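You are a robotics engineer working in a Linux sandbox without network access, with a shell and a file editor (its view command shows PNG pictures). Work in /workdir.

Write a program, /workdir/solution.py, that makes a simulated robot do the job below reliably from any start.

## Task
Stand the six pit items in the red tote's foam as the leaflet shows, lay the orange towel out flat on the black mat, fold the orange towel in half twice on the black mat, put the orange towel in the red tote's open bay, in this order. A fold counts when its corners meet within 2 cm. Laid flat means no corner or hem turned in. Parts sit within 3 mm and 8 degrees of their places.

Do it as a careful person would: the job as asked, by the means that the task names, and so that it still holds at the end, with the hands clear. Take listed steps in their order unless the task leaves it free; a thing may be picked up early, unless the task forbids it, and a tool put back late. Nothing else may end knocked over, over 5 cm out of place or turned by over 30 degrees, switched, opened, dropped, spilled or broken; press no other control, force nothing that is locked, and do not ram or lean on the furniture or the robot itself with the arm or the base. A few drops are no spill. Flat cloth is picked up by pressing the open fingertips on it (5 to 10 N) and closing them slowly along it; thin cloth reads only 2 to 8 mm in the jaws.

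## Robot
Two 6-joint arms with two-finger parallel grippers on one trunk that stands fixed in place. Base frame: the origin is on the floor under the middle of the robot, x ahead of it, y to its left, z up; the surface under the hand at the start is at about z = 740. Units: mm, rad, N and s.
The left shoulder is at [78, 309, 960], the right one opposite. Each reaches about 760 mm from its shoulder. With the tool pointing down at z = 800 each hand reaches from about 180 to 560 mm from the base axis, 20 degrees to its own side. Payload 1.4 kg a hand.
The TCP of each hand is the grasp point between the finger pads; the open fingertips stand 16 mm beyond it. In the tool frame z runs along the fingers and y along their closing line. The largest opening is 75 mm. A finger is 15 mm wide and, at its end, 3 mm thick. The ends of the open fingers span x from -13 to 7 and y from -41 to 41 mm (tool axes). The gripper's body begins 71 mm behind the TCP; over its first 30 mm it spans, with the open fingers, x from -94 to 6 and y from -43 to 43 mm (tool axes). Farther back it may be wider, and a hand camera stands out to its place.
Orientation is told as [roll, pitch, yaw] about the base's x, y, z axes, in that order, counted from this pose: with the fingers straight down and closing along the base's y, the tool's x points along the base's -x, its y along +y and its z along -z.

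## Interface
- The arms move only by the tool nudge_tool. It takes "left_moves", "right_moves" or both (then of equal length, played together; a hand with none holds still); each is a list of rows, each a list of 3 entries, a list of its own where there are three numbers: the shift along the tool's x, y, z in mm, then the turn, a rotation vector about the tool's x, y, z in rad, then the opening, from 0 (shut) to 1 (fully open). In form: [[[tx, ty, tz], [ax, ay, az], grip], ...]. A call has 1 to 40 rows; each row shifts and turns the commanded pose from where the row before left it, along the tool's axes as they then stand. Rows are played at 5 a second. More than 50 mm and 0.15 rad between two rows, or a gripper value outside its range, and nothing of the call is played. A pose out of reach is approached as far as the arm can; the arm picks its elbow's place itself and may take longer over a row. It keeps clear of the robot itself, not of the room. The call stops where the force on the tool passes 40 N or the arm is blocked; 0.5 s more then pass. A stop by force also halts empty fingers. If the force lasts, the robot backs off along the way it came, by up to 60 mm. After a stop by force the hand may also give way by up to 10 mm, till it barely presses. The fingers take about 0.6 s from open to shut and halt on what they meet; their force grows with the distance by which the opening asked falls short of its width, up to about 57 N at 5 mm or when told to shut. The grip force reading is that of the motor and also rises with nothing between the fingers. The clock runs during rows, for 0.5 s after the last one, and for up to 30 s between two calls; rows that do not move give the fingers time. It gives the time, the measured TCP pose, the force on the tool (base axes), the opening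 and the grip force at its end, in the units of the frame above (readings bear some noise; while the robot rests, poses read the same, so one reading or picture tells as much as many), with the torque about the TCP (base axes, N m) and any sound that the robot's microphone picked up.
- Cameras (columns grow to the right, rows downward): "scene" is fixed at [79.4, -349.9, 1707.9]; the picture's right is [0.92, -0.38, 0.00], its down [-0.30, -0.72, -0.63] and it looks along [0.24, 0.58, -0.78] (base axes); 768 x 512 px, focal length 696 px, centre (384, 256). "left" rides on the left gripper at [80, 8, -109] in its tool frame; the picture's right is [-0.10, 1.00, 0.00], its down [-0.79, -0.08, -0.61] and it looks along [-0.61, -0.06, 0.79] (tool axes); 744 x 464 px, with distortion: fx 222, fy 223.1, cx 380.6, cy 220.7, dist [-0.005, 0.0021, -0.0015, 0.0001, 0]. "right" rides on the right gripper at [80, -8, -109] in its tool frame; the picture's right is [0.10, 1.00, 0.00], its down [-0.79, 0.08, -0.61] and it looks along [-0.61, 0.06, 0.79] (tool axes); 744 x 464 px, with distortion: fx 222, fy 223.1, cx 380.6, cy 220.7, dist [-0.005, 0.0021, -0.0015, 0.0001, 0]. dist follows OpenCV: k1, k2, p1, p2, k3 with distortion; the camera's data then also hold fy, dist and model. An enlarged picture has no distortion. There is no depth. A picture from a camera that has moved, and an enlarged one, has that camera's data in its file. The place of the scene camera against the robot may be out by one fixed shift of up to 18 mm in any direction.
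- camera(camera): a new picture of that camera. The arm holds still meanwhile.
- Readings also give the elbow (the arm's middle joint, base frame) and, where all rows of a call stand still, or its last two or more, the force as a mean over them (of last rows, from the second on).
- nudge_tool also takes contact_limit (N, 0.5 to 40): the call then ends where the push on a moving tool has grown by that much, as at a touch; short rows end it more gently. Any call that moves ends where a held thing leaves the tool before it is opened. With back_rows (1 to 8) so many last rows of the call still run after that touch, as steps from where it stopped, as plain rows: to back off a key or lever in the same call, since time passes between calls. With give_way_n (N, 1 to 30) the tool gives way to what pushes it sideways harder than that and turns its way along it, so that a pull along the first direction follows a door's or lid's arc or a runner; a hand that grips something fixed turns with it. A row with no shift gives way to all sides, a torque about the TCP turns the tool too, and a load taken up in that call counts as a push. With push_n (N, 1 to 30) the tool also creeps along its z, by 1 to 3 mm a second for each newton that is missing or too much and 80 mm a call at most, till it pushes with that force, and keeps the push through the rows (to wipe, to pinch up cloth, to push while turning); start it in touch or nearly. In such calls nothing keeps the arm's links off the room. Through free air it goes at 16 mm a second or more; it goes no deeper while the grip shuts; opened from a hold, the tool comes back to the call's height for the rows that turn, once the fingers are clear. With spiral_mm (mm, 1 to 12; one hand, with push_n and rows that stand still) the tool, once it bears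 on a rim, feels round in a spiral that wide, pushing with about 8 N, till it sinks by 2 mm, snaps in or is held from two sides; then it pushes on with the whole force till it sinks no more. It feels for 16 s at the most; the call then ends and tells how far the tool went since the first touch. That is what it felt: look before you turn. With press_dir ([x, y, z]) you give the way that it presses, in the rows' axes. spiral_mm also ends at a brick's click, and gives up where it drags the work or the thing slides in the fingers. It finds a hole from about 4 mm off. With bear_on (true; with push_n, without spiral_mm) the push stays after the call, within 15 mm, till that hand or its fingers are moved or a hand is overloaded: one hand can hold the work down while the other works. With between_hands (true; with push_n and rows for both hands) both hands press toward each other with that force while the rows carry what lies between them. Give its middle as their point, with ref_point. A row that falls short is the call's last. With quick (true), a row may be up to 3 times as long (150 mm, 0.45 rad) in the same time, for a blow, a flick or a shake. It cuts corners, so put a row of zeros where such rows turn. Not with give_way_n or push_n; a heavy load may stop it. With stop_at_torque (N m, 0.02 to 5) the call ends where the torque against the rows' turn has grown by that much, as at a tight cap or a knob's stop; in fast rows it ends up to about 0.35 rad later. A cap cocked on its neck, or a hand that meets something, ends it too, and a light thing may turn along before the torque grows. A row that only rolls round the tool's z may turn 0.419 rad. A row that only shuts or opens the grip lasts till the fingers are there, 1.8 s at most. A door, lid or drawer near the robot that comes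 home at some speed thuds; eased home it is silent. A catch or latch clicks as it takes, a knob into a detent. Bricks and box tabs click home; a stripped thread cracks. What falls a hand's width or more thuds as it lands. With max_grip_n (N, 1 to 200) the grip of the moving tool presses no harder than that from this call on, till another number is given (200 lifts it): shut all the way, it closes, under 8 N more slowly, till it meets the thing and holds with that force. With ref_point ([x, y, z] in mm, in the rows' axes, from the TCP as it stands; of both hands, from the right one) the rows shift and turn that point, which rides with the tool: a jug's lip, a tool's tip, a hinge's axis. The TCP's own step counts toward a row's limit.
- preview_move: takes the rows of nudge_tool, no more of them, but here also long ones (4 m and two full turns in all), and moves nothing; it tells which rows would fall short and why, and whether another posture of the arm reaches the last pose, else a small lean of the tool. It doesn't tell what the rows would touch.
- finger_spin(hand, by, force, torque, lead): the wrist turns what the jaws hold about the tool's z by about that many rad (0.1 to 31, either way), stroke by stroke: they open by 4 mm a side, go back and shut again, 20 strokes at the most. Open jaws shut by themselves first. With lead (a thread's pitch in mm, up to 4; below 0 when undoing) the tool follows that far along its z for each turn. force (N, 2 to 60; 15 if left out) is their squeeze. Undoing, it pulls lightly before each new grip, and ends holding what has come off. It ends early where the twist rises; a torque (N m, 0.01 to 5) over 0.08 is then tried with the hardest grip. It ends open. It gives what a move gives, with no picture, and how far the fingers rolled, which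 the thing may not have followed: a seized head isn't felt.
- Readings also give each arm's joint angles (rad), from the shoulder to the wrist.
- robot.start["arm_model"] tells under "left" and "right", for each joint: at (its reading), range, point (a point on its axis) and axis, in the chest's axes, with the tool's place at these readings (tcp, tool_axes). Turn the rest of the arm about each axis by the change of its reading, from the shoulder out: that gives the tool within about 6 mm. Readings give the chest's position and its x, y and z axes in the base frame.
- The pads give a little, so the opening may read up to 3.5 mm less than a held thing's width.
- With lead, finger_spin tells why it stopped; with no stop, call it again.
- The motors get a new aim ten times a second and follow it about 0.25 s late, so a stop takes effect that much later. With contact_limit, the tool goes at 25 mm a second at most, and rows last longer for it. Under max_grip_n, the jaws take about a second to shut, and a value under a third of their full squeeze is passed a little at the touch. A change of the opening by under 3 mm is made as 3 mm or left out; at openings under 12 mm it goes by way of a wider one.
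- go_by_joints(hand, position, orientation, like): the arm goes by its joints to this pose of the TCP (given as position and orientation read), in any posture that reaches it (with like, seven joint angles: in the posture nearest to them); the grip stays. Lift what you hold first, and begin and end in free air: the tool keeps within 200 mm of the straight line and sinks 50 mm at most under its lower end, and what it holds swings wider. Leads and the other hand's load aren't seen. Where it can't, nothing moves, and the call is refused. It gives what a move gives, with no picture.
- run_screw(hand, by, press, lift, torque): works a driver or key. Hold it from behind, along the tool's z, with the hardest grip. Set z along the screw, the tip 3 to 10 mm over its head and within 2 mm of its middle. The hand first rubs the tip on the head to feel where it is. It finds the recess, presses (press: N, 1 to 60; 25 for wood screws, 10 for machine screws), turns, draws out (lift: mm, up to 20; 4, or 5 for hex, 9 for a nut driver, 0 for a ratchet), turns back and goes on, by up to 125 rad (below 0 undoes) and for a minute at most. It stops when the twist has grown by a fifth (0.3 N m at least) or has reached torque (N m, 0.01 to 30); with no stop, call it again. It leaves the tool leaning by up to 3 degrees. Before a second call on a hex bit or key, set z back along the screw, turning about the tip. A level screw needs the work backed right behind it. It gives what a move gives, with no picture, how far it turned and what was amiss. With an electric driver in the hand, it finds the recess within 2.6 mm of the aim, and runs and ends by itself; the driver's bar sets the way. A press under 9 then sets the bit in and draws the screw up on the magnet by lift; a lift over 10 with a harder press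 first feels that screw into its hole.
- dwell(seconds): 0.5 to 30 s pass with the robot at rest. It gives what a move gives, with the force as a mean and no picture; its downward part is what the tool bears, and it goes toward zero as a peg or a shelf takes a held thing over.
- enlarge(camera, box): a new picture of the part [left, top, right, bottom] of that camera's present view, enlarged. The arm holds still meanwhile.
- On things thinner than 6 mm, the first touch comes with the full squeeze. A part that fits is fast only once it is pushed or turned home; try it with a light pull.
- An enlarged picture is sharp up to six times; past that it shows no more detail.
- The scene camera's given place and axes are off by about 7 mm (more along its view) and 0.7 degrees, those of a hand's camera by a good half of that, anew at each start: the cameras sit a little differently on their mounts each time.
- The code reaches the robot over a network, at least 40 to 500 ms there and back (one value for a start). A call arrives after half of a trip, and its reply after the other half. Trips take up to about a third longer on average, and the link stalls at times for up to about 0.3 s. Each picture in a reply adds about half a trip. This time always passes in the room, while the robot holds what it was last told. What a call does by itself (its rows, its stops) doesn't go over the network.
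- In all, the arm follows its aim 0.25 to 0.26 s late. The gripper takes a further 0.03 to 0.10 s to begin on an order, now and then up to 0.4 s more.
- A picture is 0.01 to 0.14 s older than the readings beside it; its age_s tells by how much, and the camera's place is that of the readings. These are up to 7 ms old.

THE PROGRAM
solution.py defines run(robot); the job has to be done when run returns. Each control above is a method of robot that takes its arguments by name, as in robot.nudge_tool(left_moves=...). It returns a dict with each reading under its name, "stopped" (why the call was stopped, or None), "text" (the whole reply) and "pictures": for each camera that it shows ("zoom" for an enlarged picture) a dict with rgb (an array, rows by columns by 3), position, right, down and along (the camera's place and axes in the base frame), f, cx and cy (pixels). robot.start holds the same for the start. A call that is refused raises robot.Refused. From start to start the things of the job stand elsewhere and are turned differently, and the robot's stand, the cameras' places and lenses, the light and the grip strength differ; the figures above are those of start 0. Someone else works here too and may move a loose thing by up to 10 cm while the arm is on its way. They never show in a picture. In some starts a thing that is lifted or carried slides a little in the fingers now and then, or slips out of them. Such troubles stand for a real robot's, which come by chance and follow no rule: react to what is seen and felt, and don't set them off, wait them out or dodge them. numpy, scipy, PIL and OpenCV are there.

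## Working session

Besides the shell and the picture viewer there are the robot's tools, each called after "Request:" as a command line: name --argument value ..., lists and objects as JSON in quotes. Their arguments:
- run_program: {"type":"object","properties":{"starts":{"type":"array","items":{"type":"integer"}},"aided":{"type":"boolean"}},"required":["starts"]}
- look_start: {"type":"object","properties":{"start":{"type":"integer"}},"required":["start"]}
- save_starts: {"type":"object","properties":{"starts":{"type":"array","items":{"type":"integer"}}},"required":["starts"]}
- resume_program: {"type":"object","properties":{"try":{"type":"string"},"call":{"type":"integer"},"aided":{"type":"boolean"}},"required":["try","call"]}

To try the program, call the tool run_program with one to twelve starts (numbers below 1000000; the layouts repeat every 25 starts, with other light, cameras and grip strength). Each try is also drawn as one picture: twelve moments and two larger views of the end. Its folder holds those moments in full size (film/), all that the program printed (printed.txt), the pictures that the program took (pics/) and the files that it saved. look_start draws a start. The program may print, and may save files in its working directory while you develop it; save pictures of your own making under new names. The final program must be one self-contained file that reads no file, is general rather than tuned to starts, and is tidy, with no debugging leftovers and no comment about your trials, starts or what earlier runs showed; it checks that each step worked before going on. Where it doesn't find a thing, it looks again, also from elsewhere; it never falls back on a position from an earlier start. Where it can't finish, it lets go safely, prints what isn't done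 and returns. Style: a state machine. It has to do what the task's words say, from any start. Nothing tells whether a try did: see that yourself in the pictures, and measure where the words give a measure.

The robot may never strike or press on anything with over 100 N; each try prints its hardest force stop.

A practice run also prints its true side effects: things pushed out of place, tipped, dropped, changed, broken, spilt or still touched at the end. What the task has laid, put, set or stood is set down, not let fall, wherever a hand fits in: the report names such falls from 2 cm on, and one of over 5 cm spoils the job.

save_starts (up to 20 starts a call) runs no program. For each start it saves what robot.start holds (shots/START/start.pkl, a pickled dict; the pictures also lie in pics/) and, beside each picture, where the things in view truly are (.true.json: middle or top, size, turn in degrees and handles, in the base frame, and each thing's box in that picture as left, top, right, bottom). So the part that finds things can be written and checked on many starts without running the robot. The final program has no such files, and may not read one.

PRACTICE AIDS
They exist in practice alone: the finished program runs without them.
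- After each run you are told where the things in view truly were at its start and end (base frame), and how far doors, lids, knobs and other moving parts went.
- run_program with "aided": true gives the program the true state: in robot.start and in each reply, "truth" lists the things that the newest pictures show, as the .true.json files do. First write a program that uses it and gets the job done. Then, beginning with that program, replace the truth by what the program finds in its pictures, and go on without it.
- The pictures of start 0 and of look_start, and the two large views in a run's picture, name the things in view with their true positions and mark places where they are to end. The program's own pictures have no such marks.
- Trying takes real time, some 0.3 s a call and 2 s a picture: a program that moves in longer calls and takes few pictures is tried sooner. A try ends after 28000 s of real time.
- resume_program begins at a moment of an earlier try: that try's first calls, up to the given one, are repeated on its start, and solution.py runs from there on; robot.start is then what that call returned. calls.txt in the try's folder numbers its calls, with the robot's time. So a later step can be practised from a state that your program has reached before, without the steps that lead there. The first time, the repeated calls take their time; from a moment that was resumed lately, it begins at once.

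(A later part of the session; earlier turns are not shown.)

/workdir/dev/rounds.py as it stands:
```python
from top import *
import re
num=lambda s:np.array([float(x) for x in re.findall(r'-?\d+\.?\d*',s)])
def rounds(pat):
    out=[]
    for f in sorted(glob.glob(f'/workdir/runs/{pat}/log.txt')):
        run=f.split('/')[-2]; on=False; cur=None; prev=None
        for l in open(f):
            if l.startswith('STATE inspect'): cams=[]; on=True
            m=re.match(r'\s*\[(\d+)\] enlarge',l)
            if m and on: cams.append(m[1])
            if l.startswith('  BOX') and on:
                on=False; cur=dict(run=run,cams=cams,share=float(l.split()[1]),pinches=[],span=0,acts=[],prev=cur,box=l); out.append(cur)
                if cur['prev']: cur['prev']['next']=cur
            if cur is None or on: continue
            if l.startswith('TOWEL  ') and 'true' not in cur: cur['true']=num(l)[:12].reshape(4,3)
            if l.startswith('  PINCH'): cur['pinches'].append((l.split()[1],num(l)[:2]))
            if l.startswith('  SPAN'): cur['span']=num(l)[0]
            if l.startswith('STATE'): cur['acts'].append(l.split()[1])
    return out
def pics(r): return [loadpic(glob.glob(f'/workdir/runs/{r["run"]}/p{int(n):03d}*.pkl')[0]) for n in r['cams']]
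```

```bash
cd /workdir/dev; cat t_f2.py; echo ------; cat t_f3.py; echo -----; ls t_top*; cat t_top[2-9].py | head -70; echo; grep -n "def pressing_aims" -A12 ../src/10_arm.py; cat t_mk2.py
```

```text
from rounds import *
def cases(pat):
    for f in sorted(glob.glob(f'/workdir/runs/{pat}/log.txt')):
        run=f.split('/')[-2]; on=False
        for l in open(f):
            if l.startswith('STATE'): on='check_folds' in l; cams=[]
            m=re.match(r'\s*\[(\d+)\] enlarge',l)
            if m and on: cams.append(m[1])
            if on and 'GAP' in l: yield dict(run=run,cams=cams,gap=l.strip(),folds=1 if 'pairs' in l else 2)
if __name__=='__main__':
  ims=[]
  for r in [c for p in sys.argv[1:] for c in cases(p)]:
    if r['folds']!=2: continue
    try: ps=pics(r); s=Spread(ps,4)
    except Exception as e: continue
    mid,to,sides=s.box(np.pi/2); bc=s.box_corners(to); cs=[s.corner_like(c,25) for c in bc]
    T=wt(ps[-1].d['truth'],'orange towel'); g=max(length(a[:2]-b[:2]) for a in T for b in T)
    print(r['run'],r['cams'],'gap %.0f'%g,'sides',sides.round(),'hem side %.0f'%length(cs[1].place-cs[3].place),'fold side %.0f'%length(cs[0].place-cs[2].place),'open end %.0f'%length(cs[2].place-cs[3].place),'ridge %.0f'%length(cs[0].place-cs[1].place),[int(c.blunt) for c in bc],s.is_neat(2),((T[:,:2]-bc[3].place)@axes(to).T)[T[:,2].argsort()].round().astype(int).tolist())
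    G2=np.stack(np.meshgrid(np.arange(100,-100,-.5),np.arange(130,-130,-.5),indexing='ij'),-1)@axes(to-np.pi/2)+mid
    p=ps[0]; px=p.project(at_height(G2,15.)); im=np.ascontiguousarray(np.uint8(p.sample(p.rgb,px))[...,::-1]); cv2.putText(im,f"{r['run']} gap {g:.0f}",(5,25),0,0.8,(255,255,255),2); ims.append(im)
  mont(ims[-24:],6,'/tmp/m.png',0.58)
------
from off import *
import re
def pk(f,n): return pickle.load(open(glob.glob(f[:-7]+f'p{int(n):03d}_*')[0],'rb'))
for f in sorted(sum((glob.glob(f'/workdir/runs/{p}/log.txt') for p in sys.argv[1:]),[])):
    L=open(f).read(); run=f.split('/')[-2]
    for m in re.finditer(r'  PINCH (\w+) \[([^\n]*?)\][^\n]*?closing (\S+) lean (\S+) width (\S+)[^\n]*\nSTATE carry_over[^\n]*\n(.*?)STATE (\w+)(.*?)GAP',L,re.S):
        if m[7]!='check_folds': continue
        h=m[1]; b=m[6]; g=np.array([float(x) for x in m[2].split()])
        d0=pk(f,re.findall(r'\[(\d+)\] camera',L[:m.start()])[-1]); T0=wt(d0['truth'],'orange towel')
        R=np.argsort(T0[:,1])[:2]; Lf=np.argsort(T0[:,1])[2:]
        d=pk(f,re.findall(r'\[(\d+)\] camera',b)[-1]); T1=wt(d['truth'],'orange towel'); T2=wt(pk(f,re.findall(r'\[(\d+)\] camera',m[8])[-1])['truth'],'orange towel')
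        o=[*Lf[np.argsort(T2[Lf,2])],*R[np.argsort(T2[R,2])]]; T0,T1,T2=T0[o],T1[o],T2[o]
        ls=b.split('\n'); i=max(k for k,l in enumerate(ls) if '] camera' in l); pos=lambda l:carry(d['base'],np.array([eval(re.search(r' p(\[.*?\])',l)[1])]))[0]
        T=d['tools'][h]; off=T[:3,3]+16*T[:3,2]-pos([l for l in ls[:i] if 'nudge' in l][-1])
        nd=[l for l in ls[i:] if 'nudge' in l]; k=[j for j,l in enumerate(nd) if float(re.search(r' w(\S+)',l)[1])>20][0]; tip=pos(nd[k-1])+off; out=pos(nd[k])+off
        I=lambda v:'(%3d,%3d)'%tuple(np.round(v[:2]))
        print(run[1:3],run[9:].ljust(3),h[0],'cl%4d ln%3d w%4.1f'%(float(m[3])%180-90,float(m[4]),float(m[5])),'pinch-c2,c3',I(g-T0[2,:2]),I(g-T0[3,:2]),'z(%5.2f,%5.2f)'%tuple(T[:2,2]),'tip-c0',I(tip-T2[0]),'z%d'%tip[2],'out',I(out-tip),'c2,c3-tip',I(T2[2]-tip),I(T2[3]-tip),'c0 moved',I(T2[0]-T1[0]),'c1',I(T2[1]-T2[0]))
-----
t_top.py
t_top0.py
t_top2.py
t_top3.py
t_top4.py
t_top5.py
from t_top import *
out=[]
for c in pickle.load(open('top.pkl','rb')):
    ps=[loadpic(x) for x in c['fs']]; right=c['k'] in('end','f1R'); inward=c['to']-(np.pi/4 if right else 3*np.pi/4); A=axes(inward-np.pi/4); C=c['C']
    place=(C[:,:2]@A.T).min(0)@A; z=6.*c['layers']-1-2*(c['layers']==2)
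    p=max(ps,key=lambda p:p.shows(p.project(at_height(place+PATCH[30:120:9,30:120:9]@A,z))).mean()+1e-3*ps.index(p))
    c['top']=top_corner(p,place,inward,z)[0]; c['top2']=top_corner(p,place,inward,z,half=30,ln=36,tol=3)[0]; c['cam']=p.frame[:3,3]; c['z']=z; c['inward']=inward; c['place']=place
    G=place+PATCH[:130,:130]@A; c['sil']=G[cv2.erode(np.uint8(p.sample(p.orange,p.project(at_height(G,4.)))>.5),np.ones((3,3)))>0]
    out.append(c)
pickle.dump(out,open('top2.pkl','wb'))
from off import *
cs=pickle.load(open('top2.pkl','rb'))
def sup(pts,c,a=.42):
    d=length(pts-c['place']); near=pts[d<d.min()+45]; return near[(near@bearing(c['inward']+np.array([-a,a])).T).argmin(0)]
mid=lambda P,A:((P@A.T).min(0)+(P@A.T).max(0))/2
dia=lambda P:length(P[:,None,:2]-P[:,:2]).max()
if __name__=='__main__':
  for k in('land','end','f1L','f1R'):
    R={}
    for c in cs:
        if c['k']!=k or len(c['sil'])==0 or length(c['rim']-c['place']).min()>40: continue
        A=axes(c['to']-np.pi/2); t=mid(c['C'][:,:2],A)
        for n,P in dict(rim=sup(c['rim'],c),sil=sup(c['sil'],c),rimtop=np.vstack([sup(c['rim'],c),c['top']]),siltop=np.vstack([sup(c['sil'],c),c['top']]),siltop2=np.vstack([sup(c['sil'],c),c['top2']]),rimtop2=np.vstack([sup(c['rim'],c),c['top2']])).items(): R.setdefault(n,[]).append([*(mid(P,A)-t),dia(P)-dia(c['C'])])
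    for n,v in R.items(): v=np.array(v); m=np.median(v,0); print(k,n.ljust(8),len(v),'median',m.round(1),'p68',np.percentile(abs(v-m),68,axis=0).round(1),'p93',np.percentile(abs(v-m),93,axis=0).round(1))
from t_top3 import *
rows=[]; last=None
def at(c,key,z): p=c[key]+1.2*bearing(c['inward']); cam=c['cam']; return cam[:2]+(p-cam[:2])*(cam[2]-z)/(cam[2]-c['z'])
for c in cs:
    if c['k']=='land': land=c
    if c['k']!='f2' or last is land: continue
    last=land; A=axes(c['to']-np.pi/2); C=c['C']; loc=lambda P:(P-C[0,:2])@A.T
    S=loc(sup(c['rim'],c)); Lw=loc(sup(land['rim'],land,.35)); top=loc(at(c,'top',26)); lt=loc(at(land,'top2',10))
    if length(Lw).max()>50: Lw=np.array([[15,3.],[15,3]])
    L1=np.array([min(Lw[0,0],lt[0]),Lw[0,1]]); S1=np.array([min(S[0,0],max(top[0],L1[0])+3),S[0,1]])
    e=[dia(np.vstack([Lw,top,S[0]])),dia(np.vstack([Lw[1],L1,top,S[0]])),dia(np.vstack([Lw[1],L1,top,S1])),dia(np.vstack([Lw[1],[L1[0],lt[1]],top,S[0]]))]
    rows.append((dia(C),c['tag'],e))
print(' | '.join('%s %.0f: %s'%(t,g,' '.join('%.0f'%x for x in e)) for g,t,e in sorted(rows)))
D=np.array([np.array(e)-g for g,t,e in rows]); print(np.median(D,0).round(1),np.percentile(abs(D-np.median(D,0)),[68,90],axis=0).round(1))
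from t_top3 import *
import re
rows=[]; last=None
for c in cs:
    if c['k']=='land': land=c
    if c['k']=='end': end=c
    if c['k']!='f2' or last is land: continue
    last=land; f=land['fs'][0]; n=int(re.search(r'/p(\d+)_',f)[1]); L=open(f[:f.rindex('/')]+'/log.txt').read(); i=L.index(f'[{n}] camera')
    num=lambda s:np.array([float(x) for x in s.split()])
    mate=num(re.search(r'corner \[(.*?)\]',L[i:])[1]); pin=num(re.findall(r'PINCH \w+ \[(.*?)\]',L[:i])[-1]); A=axes(land['to']-np.pi/2); d=pickle.load(open(f,'rb')); lean=d['tools'][d['camera']][0,2]
    C=(c['C'][:,:2]-c['C'][0,:2])@A.T; new=sup(land['rim'],land).mean(0)
    if length(new-mate)>30: new=mate
    sh=(new-mate)@A.T; dx=((sup(end['rim'],end).mean(0)-pin)@A.T)[0]+45
    rows.append((c['tag'],C,sh,dx,lean,d['camera']))
for use in (0,1):
    E=np.array([r[1][2:].mean(0)+r[2]-[use*r[3],0]-r[1][:2].mean(0) for r in rows]); X=np.array([[1,r[4]] for r in rows]); ok=np.array([r[5]=='left' for r in rows])
    w=ok*1.
    for _ in range(5): B=np.linalg.lstsq(X*w[:,None],E*w[:,None],rcond=None)[0]; w=ok/np.sqrt(np.maximum(1,length(E-X@B)/5))
    R=E-X@B; G=np.array([dia(np.vstack([r[1][:2],r[1][2:]+r[2]-[use*r[3],0]-x@B])) for r,x in zip(rows,X)])
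    print('use',use,B.round(1).tolist(),'p68',np.percentile(abs(R),68,axis=0).round(1),'gaps',np.sort(G).round().astype(int))
for r,g,e in sorted(zip(rows,G,R),key=lambda t:-t[1])[:14]: print(r[0],r[5][0],'gap %.0f'%g,'lean %.2f'%r[4],'c1',r[1][1].round(),'c2-c3',(r[1][2]-r[1][3]).round(),'miss',e.round())

137:def pressing_aims(hand, tool, forces):
138-    """Base-frame aims at which the soft joints press the fingertips straight down where they are."""
139-    q = solve_joints(hand, tool)[0]
140-    heights = carry(link_frames(hand, q + 1e-3 * np.eye(7, 6))[6], FINGERTIP * UP[None])[:, 0, 2]
141-    return link_frames(hand, q - np.outer(forces, heights[:6] - heights[6]) / JOINT_STIFFNESS)[6]
142-
143-
144-def shoulder_gap(hand, tool):
145-    """The room between the hand's camera and its own shoulder, for base-frame tool poses."""
146-    return length((carry(tool, np.array([[88.0, 0, -120]]))[..., 0, :] - arm_root(hand))[..., :2]) - 62
147-
148-
149-def camera_mount(hand):
"""mock.py run steps : plays the Folder on a kinematic robot with recorded pictures"""
from off import *
import re,collections,traceback
class Refused(Exception): pass
class Mock:
    Refused=Refused
    def __init__(s,rig): s.rig=rig; s.T={h:rig.read(h) for h in HANDS}; s.w={h:0. for h in HANDS}; s.has={h:False for h in HANDS}; s.rng=np.random.default_rng(int(sys.argv[3]))
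    def reply(s,stopped=None):
        r=dict(stopped=stopped,text='')
        for h in HANDS:
            q=solve_joints(h,s.T[h])[0]; r[h+'_position']=s.T[h][:3,3]; r[h+'_orientation']=Rotation.from_matrix(s.T[h][:3,:3]@TOOL_DOWN).as_euler('xyz'); r[h+'_gripper_width']=s.w[h]; r[h+'_joint angles']=np.insert(q,2,0); r[h+'_wrist_force']=[0,0,0]
        return r
    def nudge_tool(s,quick=False,**k):
        for h in HANDS:
            for t,a,g in k.get(h+'_moves',()):
                assert length(np.array(t))<=50*(1+2*quick)+1e-6 and length(np.array(a))<=.15*(1+2*quick)+1e-6 and 0<=g<=1,(t,a,g)
                s.T[h]=s.T[h]@pose(t,from_rotvec(np.array(a))); w=g*75
                if w>7: s.has[h]=False
                elif s.w[h]>7 and (s.rig.calibration.base@s.T[h])[2,3]<40 and s.rng.random()<.9: s.has[h]=s.rng.choice([4.,4.,4.,6.,6.,6.9])
                s.w[h]=max(w,s.has[h])
            if s.has[h] and s.rng.random()<.015: s.has[h]=False; s.w[h]=0.; return s.reply('the held thing left the tool')
        return s.reply()
    def dwell(s,**k): return s.reply()
    def go_by_joints(s,hand,position,orientation,like):
        s.T[hand]=pose(position,Rotation.from_euler('xyz',orientation).as_matrix()@TOOL_DOWN); return s.reply()
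run=sys.argv[1]; pools=collections.defaultdict(list); cam=None
for r in glob.glob('/workdir/runs/08[478]*/log.txt'):
    for l in open(r):
        m=re.match(r'\s*\[(\d+)\] enlarge',l)
        if l.startswith('STATE'): cam=None; st=l.split()[1]
        if m and cam is None: cam=m[1]
        if l.startswith('  BOX') and cam:
            sh=float(l.split()[1]); pools[st if st!='check_folds' else 2 if sh>.35 else 4].append(glob.glob(r[:-7]+f'p{int(cam):03d}_*')[0]); pools['inspect']+=pools['inspect'][-1:]*4*(sh>.9)
rig,p=rig_at(run+'/'+str(min(int(re.search(r'/p(\d+)_',f)[1]) for f in glob.glob(f'/workdir/runs/{run}/p1??_*.pkl'))))
rig.calibration.move_tote([0,-388,0]); seat_all(rig); rig.robot=M=Mock(rig)
for h in HANDS: M.T[h]=rig.calibration.reading_for(h,rig.rest_pose(h)); rig.aim[h]=M.T[h]
rig.readings.update(M.reply()); F=Folder(rig); cur=[None]
rig.look=lambda *a,**k:cur[0]
def stretch():
    w=M.rng.choice([215,335,335,450]); F.cloth.sweep({h:[[-40,0,410]+SIDE[h]*w/2*F.cloth.leftward()] for h in HANDS}); return F.cloth.span()
F.cloth.stretch=stretch
F.begin()
for folds in (1,2,1,2):
    F.folds=folds; F.place=np.zeros(2); cur[0]=loadpic(M.rng.choice(pools[F.layers])); keepn=Spread.is_neat; Spread.is_neat=lambda *a,**k:False
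    state=F.check_folds; out=[]
    for i in range(5):
        out.append(state.__name__)
        if out[-1]=='inspect': break
        try: state=state()
        except StepFailed as e: out.append(f'<{e}>'); state=F.recover
    Spread.is_neat=keepn; print(out)
    for h in HANDS: rig.let_go(h)
    F.spreader.kept={}
for k in range(2):
    F.folds=2; F.place=np.zeros(2); cur[0]=loadpic(M.rng.choice(pools[4])); state=F.check_folds; out=[]
    for i in range(4):
        out.append(state.__name__)
        try: state=state()
        except StepFailed as e: out.append(f'<{e}>'); state=F.recover
    print(out)
    for h in HANDS: rig.let_go(h)
```

```bash
cd /workdir/dev; cat t_top0.py; python3 t_top5.py | head -8; python3 t_top4.py | cut -c1-2500; cat mock.py | tail -25
```

```text
from rounds import *
def fn(f,n): return glob.glob(f[:-7]+f'p{int(n):03d}_*')[0]
cases=[]
for f in sorted(glob.glob('/workdir/runs/08[4-9]*/log.txt')+glob.glob('/workdir/runs/09*/log.txt')):
    L=open(f).read(); run=f.split('/')[-2]; tag=run[1:3]+'/'+run[9:]
    for m in re.finditer(r'\nSTATE (carry_over|take_end|check_folds|check_bay)   call[^\n]*(.*?)(?=\nSTATE|\Z)',L,re.S):
        st,b=m[1],m[2]; cams=re.findall(r'\[(\d+)\] camera',b); en=re.findall(r'\[(\d+)\] enlarge',b)
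        if st=='carry_over' and len(cams)>2: cases.append(('land',tag,[fn(f,cams[2])],2))
        if st=='take_end' and cams: cases.append(('end',tag,[fn(f,cams[0])],2))
        if st[:5]=='check' and en and 'GAP' in b:
            for k in (('f1L','f1R') if 'pairs' in b else ('f2',) if st=='check_folds' else ('bay',)): cases.append((k,tag,[fn(f,n) for n in en],2 if 'pairs' in b else 4))
out=[]
for k,tag,fs,layers in cases:
    ps=[loadpic(x) for x in fs]; T=wt(ps[-1].d['truth'],'orange towel'); o=np.argsort(T[:,1])
    if k=='land': C=T[np.argsort(T[:,2])[:2]]
    else: C=T if layers==4 else T[o[2:]] if k=='f1L' else T[o[:2]]
    try: s=Spread(ps,layers)
    except StepFailed: continue
    to=s.box(np.pi/2)[1] if k not in('land','end') else to
    out.append(dict(k=k,tag=tag,fs=fs,layers=layers,C=C[np.argsort(C[:,2])],to=to,rim=s.rim,box=[c.place for c in s.box_corners(to)]))
pickle.dump(out,open('top.pkl','wb')); print(len(out))
use 0 [[2.1, 2.4], [4.9, -9.7]] p68 [4.2 7.5] gaps [ 8  8  9  9  9  9  9 10 10 11 11 11 11 11 12 12 13 13 13 13 14 14 14 15 15 16 16 17 17 18 18 19 20 21 22 22 22 22 22 23 23 24 24 26 38]
use 1 [[0.8, 2.3], [2.1, -10.0]] p68 [4.4 7.6] gaps [ 8  8  9  9  9 10 10 10 10 10 10 11 11 11 12 12 12 12 13 13 14 14 14 14 14 15 15 16 17 17 17 18 20 21 21 22 22 22 23 23 23 24 24 24 34]
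90/195 l gap 34 lean 0.67 c1 [31.  9.] c2-c3 [-1.  1.] miss [-15. -10.]
89/154 l gap 24 lean 0.08 c1 [4. 4.] c2-c3 [-5. -8.] miss [ -4. -16.]
90/188 l gap 24 lean 0.58 c1 [6. 3.] c2-c3 [ 11. -13.] miss [  9. -11.]
89/165 l gap 24 lean -0.02 c1 [-6. -5.] c2-c3 [ -5. -17.] miss [ 3. 11.]
89/163 l gap 23 lean 0.66 c1 [-13. -19.] c2-c3 [-1.  1.] miss [ 5. 10.]
89/153 l gap 23 lean 0.24 c1 [-5. -5.] c2-c3 [-3. 16.] miss [-1. 13.]
84/100 8: 10 9 9 9 | 89/162 8: 7 7 7 7 | 89/164 8: 5 5 5 6 | 84/114 9: 8 8 7 8 | 89/153 9: 8 8 8 8 | 87/126 9: 9 9 9 9 | 89/151 10: 11 11 11 11 | 90/177 10: 15 11 11 12 | 84/102 11: 8 9 9 8 | 84/113 11: 10 10 9 10 | 87/138 13: 13 8 8 10 | 88/156 13: 14 14 13 14 | 90/181 14: 11 11 11 11 | 89/150 14: 13 13 11 13 | 89/153 14: 14 14 14 14 | 88/163 14: 20 20 15 20 | 90/178 14: 19 15 15 16 | 89/159 15: 18 18 18 18 | 90/197 15: 12 6 6 7 | 89/152 16: 18 18 17 18 | 90/180 16: 18 18 18 18 | 90/180 18: 18 18 18 18 | 87/143 18: 13 13 13 13 | 89/170 18: 25 25 20 25 | 89/170 19: 21 21 18 21 | 90/195 19: 21 15 15 17 | 90/188 19: 20 20 20 20 | 90/196 20: 10 10 10 10 | 90/196 20: 20 20 20 20 | 90/193 20: 18 18 13 18 | 90/179 21: 23 18 18 19 | 89/154 21: 15 12 12 13 | 89/156 21: 17 17 14 17 | 87/145 22: 10 11 11 10 | 84/112 22: 20 20 20 20 | 89/151 22: 18 18 18 19 | 89/152 22: 18 18 18 20 | 89/163 23: 10 10 10 11 | 84/121 23: 18 18 17 23 | 89/153 25: 26 26 26 26 | 90/175 26: 28 28 28 28 | 90/181 26: 9 9 9 15 | 89/165 29: 27 27 27 27 | 90/188 29: 28 28 28 28 | 90/195 34: 19 19 19 20
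[-0.9 -1.4 -1.8 -1.1] [[3.3 3.1 3.1 2.7]
 [8.7 8.4 7.7 8.7]]
for r in glob.glob('/workdir/runs/08[478]*/log.txt'):
    for l in open(r):
        m=re.match(r'\s*\[(\d+)\] enlarge',l)
        if l.startswith('STATE'): cam=None; st=l.split()[1]
        if m and cam is None: cam=m[1]
        if l.startswith('  BOX') and cam:
            sh=float(l.split()[1]); pools[st if st!='check_folds' else 2 if sh>.35 else 4].append(glob.glob(r[:-7]+f'p{int(cam):03d}_*')[0]); pools['inspect']+=pools['inspect'][-1:]*4*(sh>.9)
rig,p=rig_at(run+'/'+str(min(int(re.search(r'/p(\d+)_',f)[1]) for f in glob.glob(f'/workdir/runs/{run}/p1??_*.pkl'))))
rig.calibration.move_tote([0,-388,0]); seat_all(rig); rig.robot=M=Mock(rig)
for h in HANDS: M.T[h]=rig.calibration.reading_for(h,rig.rest_pose(h)); rig.aim[h]=M.T[h]
rig.readings.update(M.reply()); F=Folder(rig); cur=[None]
rig.look=lambda *a,**k:cur[0]
def stretch():
    w=M.rng.choice([215,335,335,450]); F.cloth.sweep({h:[[-40,0,410]+SIDE[h]*w/2*F.cloth.leftward()] for h in HANDS}); return F.cloth.span()
F.cloth.stretch=stretch
state=F.begin; out=[]
for i in range(int(sys.argv[2])):
    n=state.__name__; out.append(n)
    if n in('inspect','check_folds','check_bay'): cur[0]=loadpic(M.rng.choice(pools[F.layers if n=='check_folds' else n]))
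    if n=='find_mates': cur[0]=loadpic(M.rng.choice(pools[2]))
    try: state=state()
    except StepFailed as e: out.append(f'<{str(e)[:40]}>'); state=F.recover
    except Exception: print(traceback.format_exc()[-900:]); state=F.recover
    if state is None: F.folds=0; F.done=False; state=F.begin
print(run,dict(collections.Counter(out)))
```

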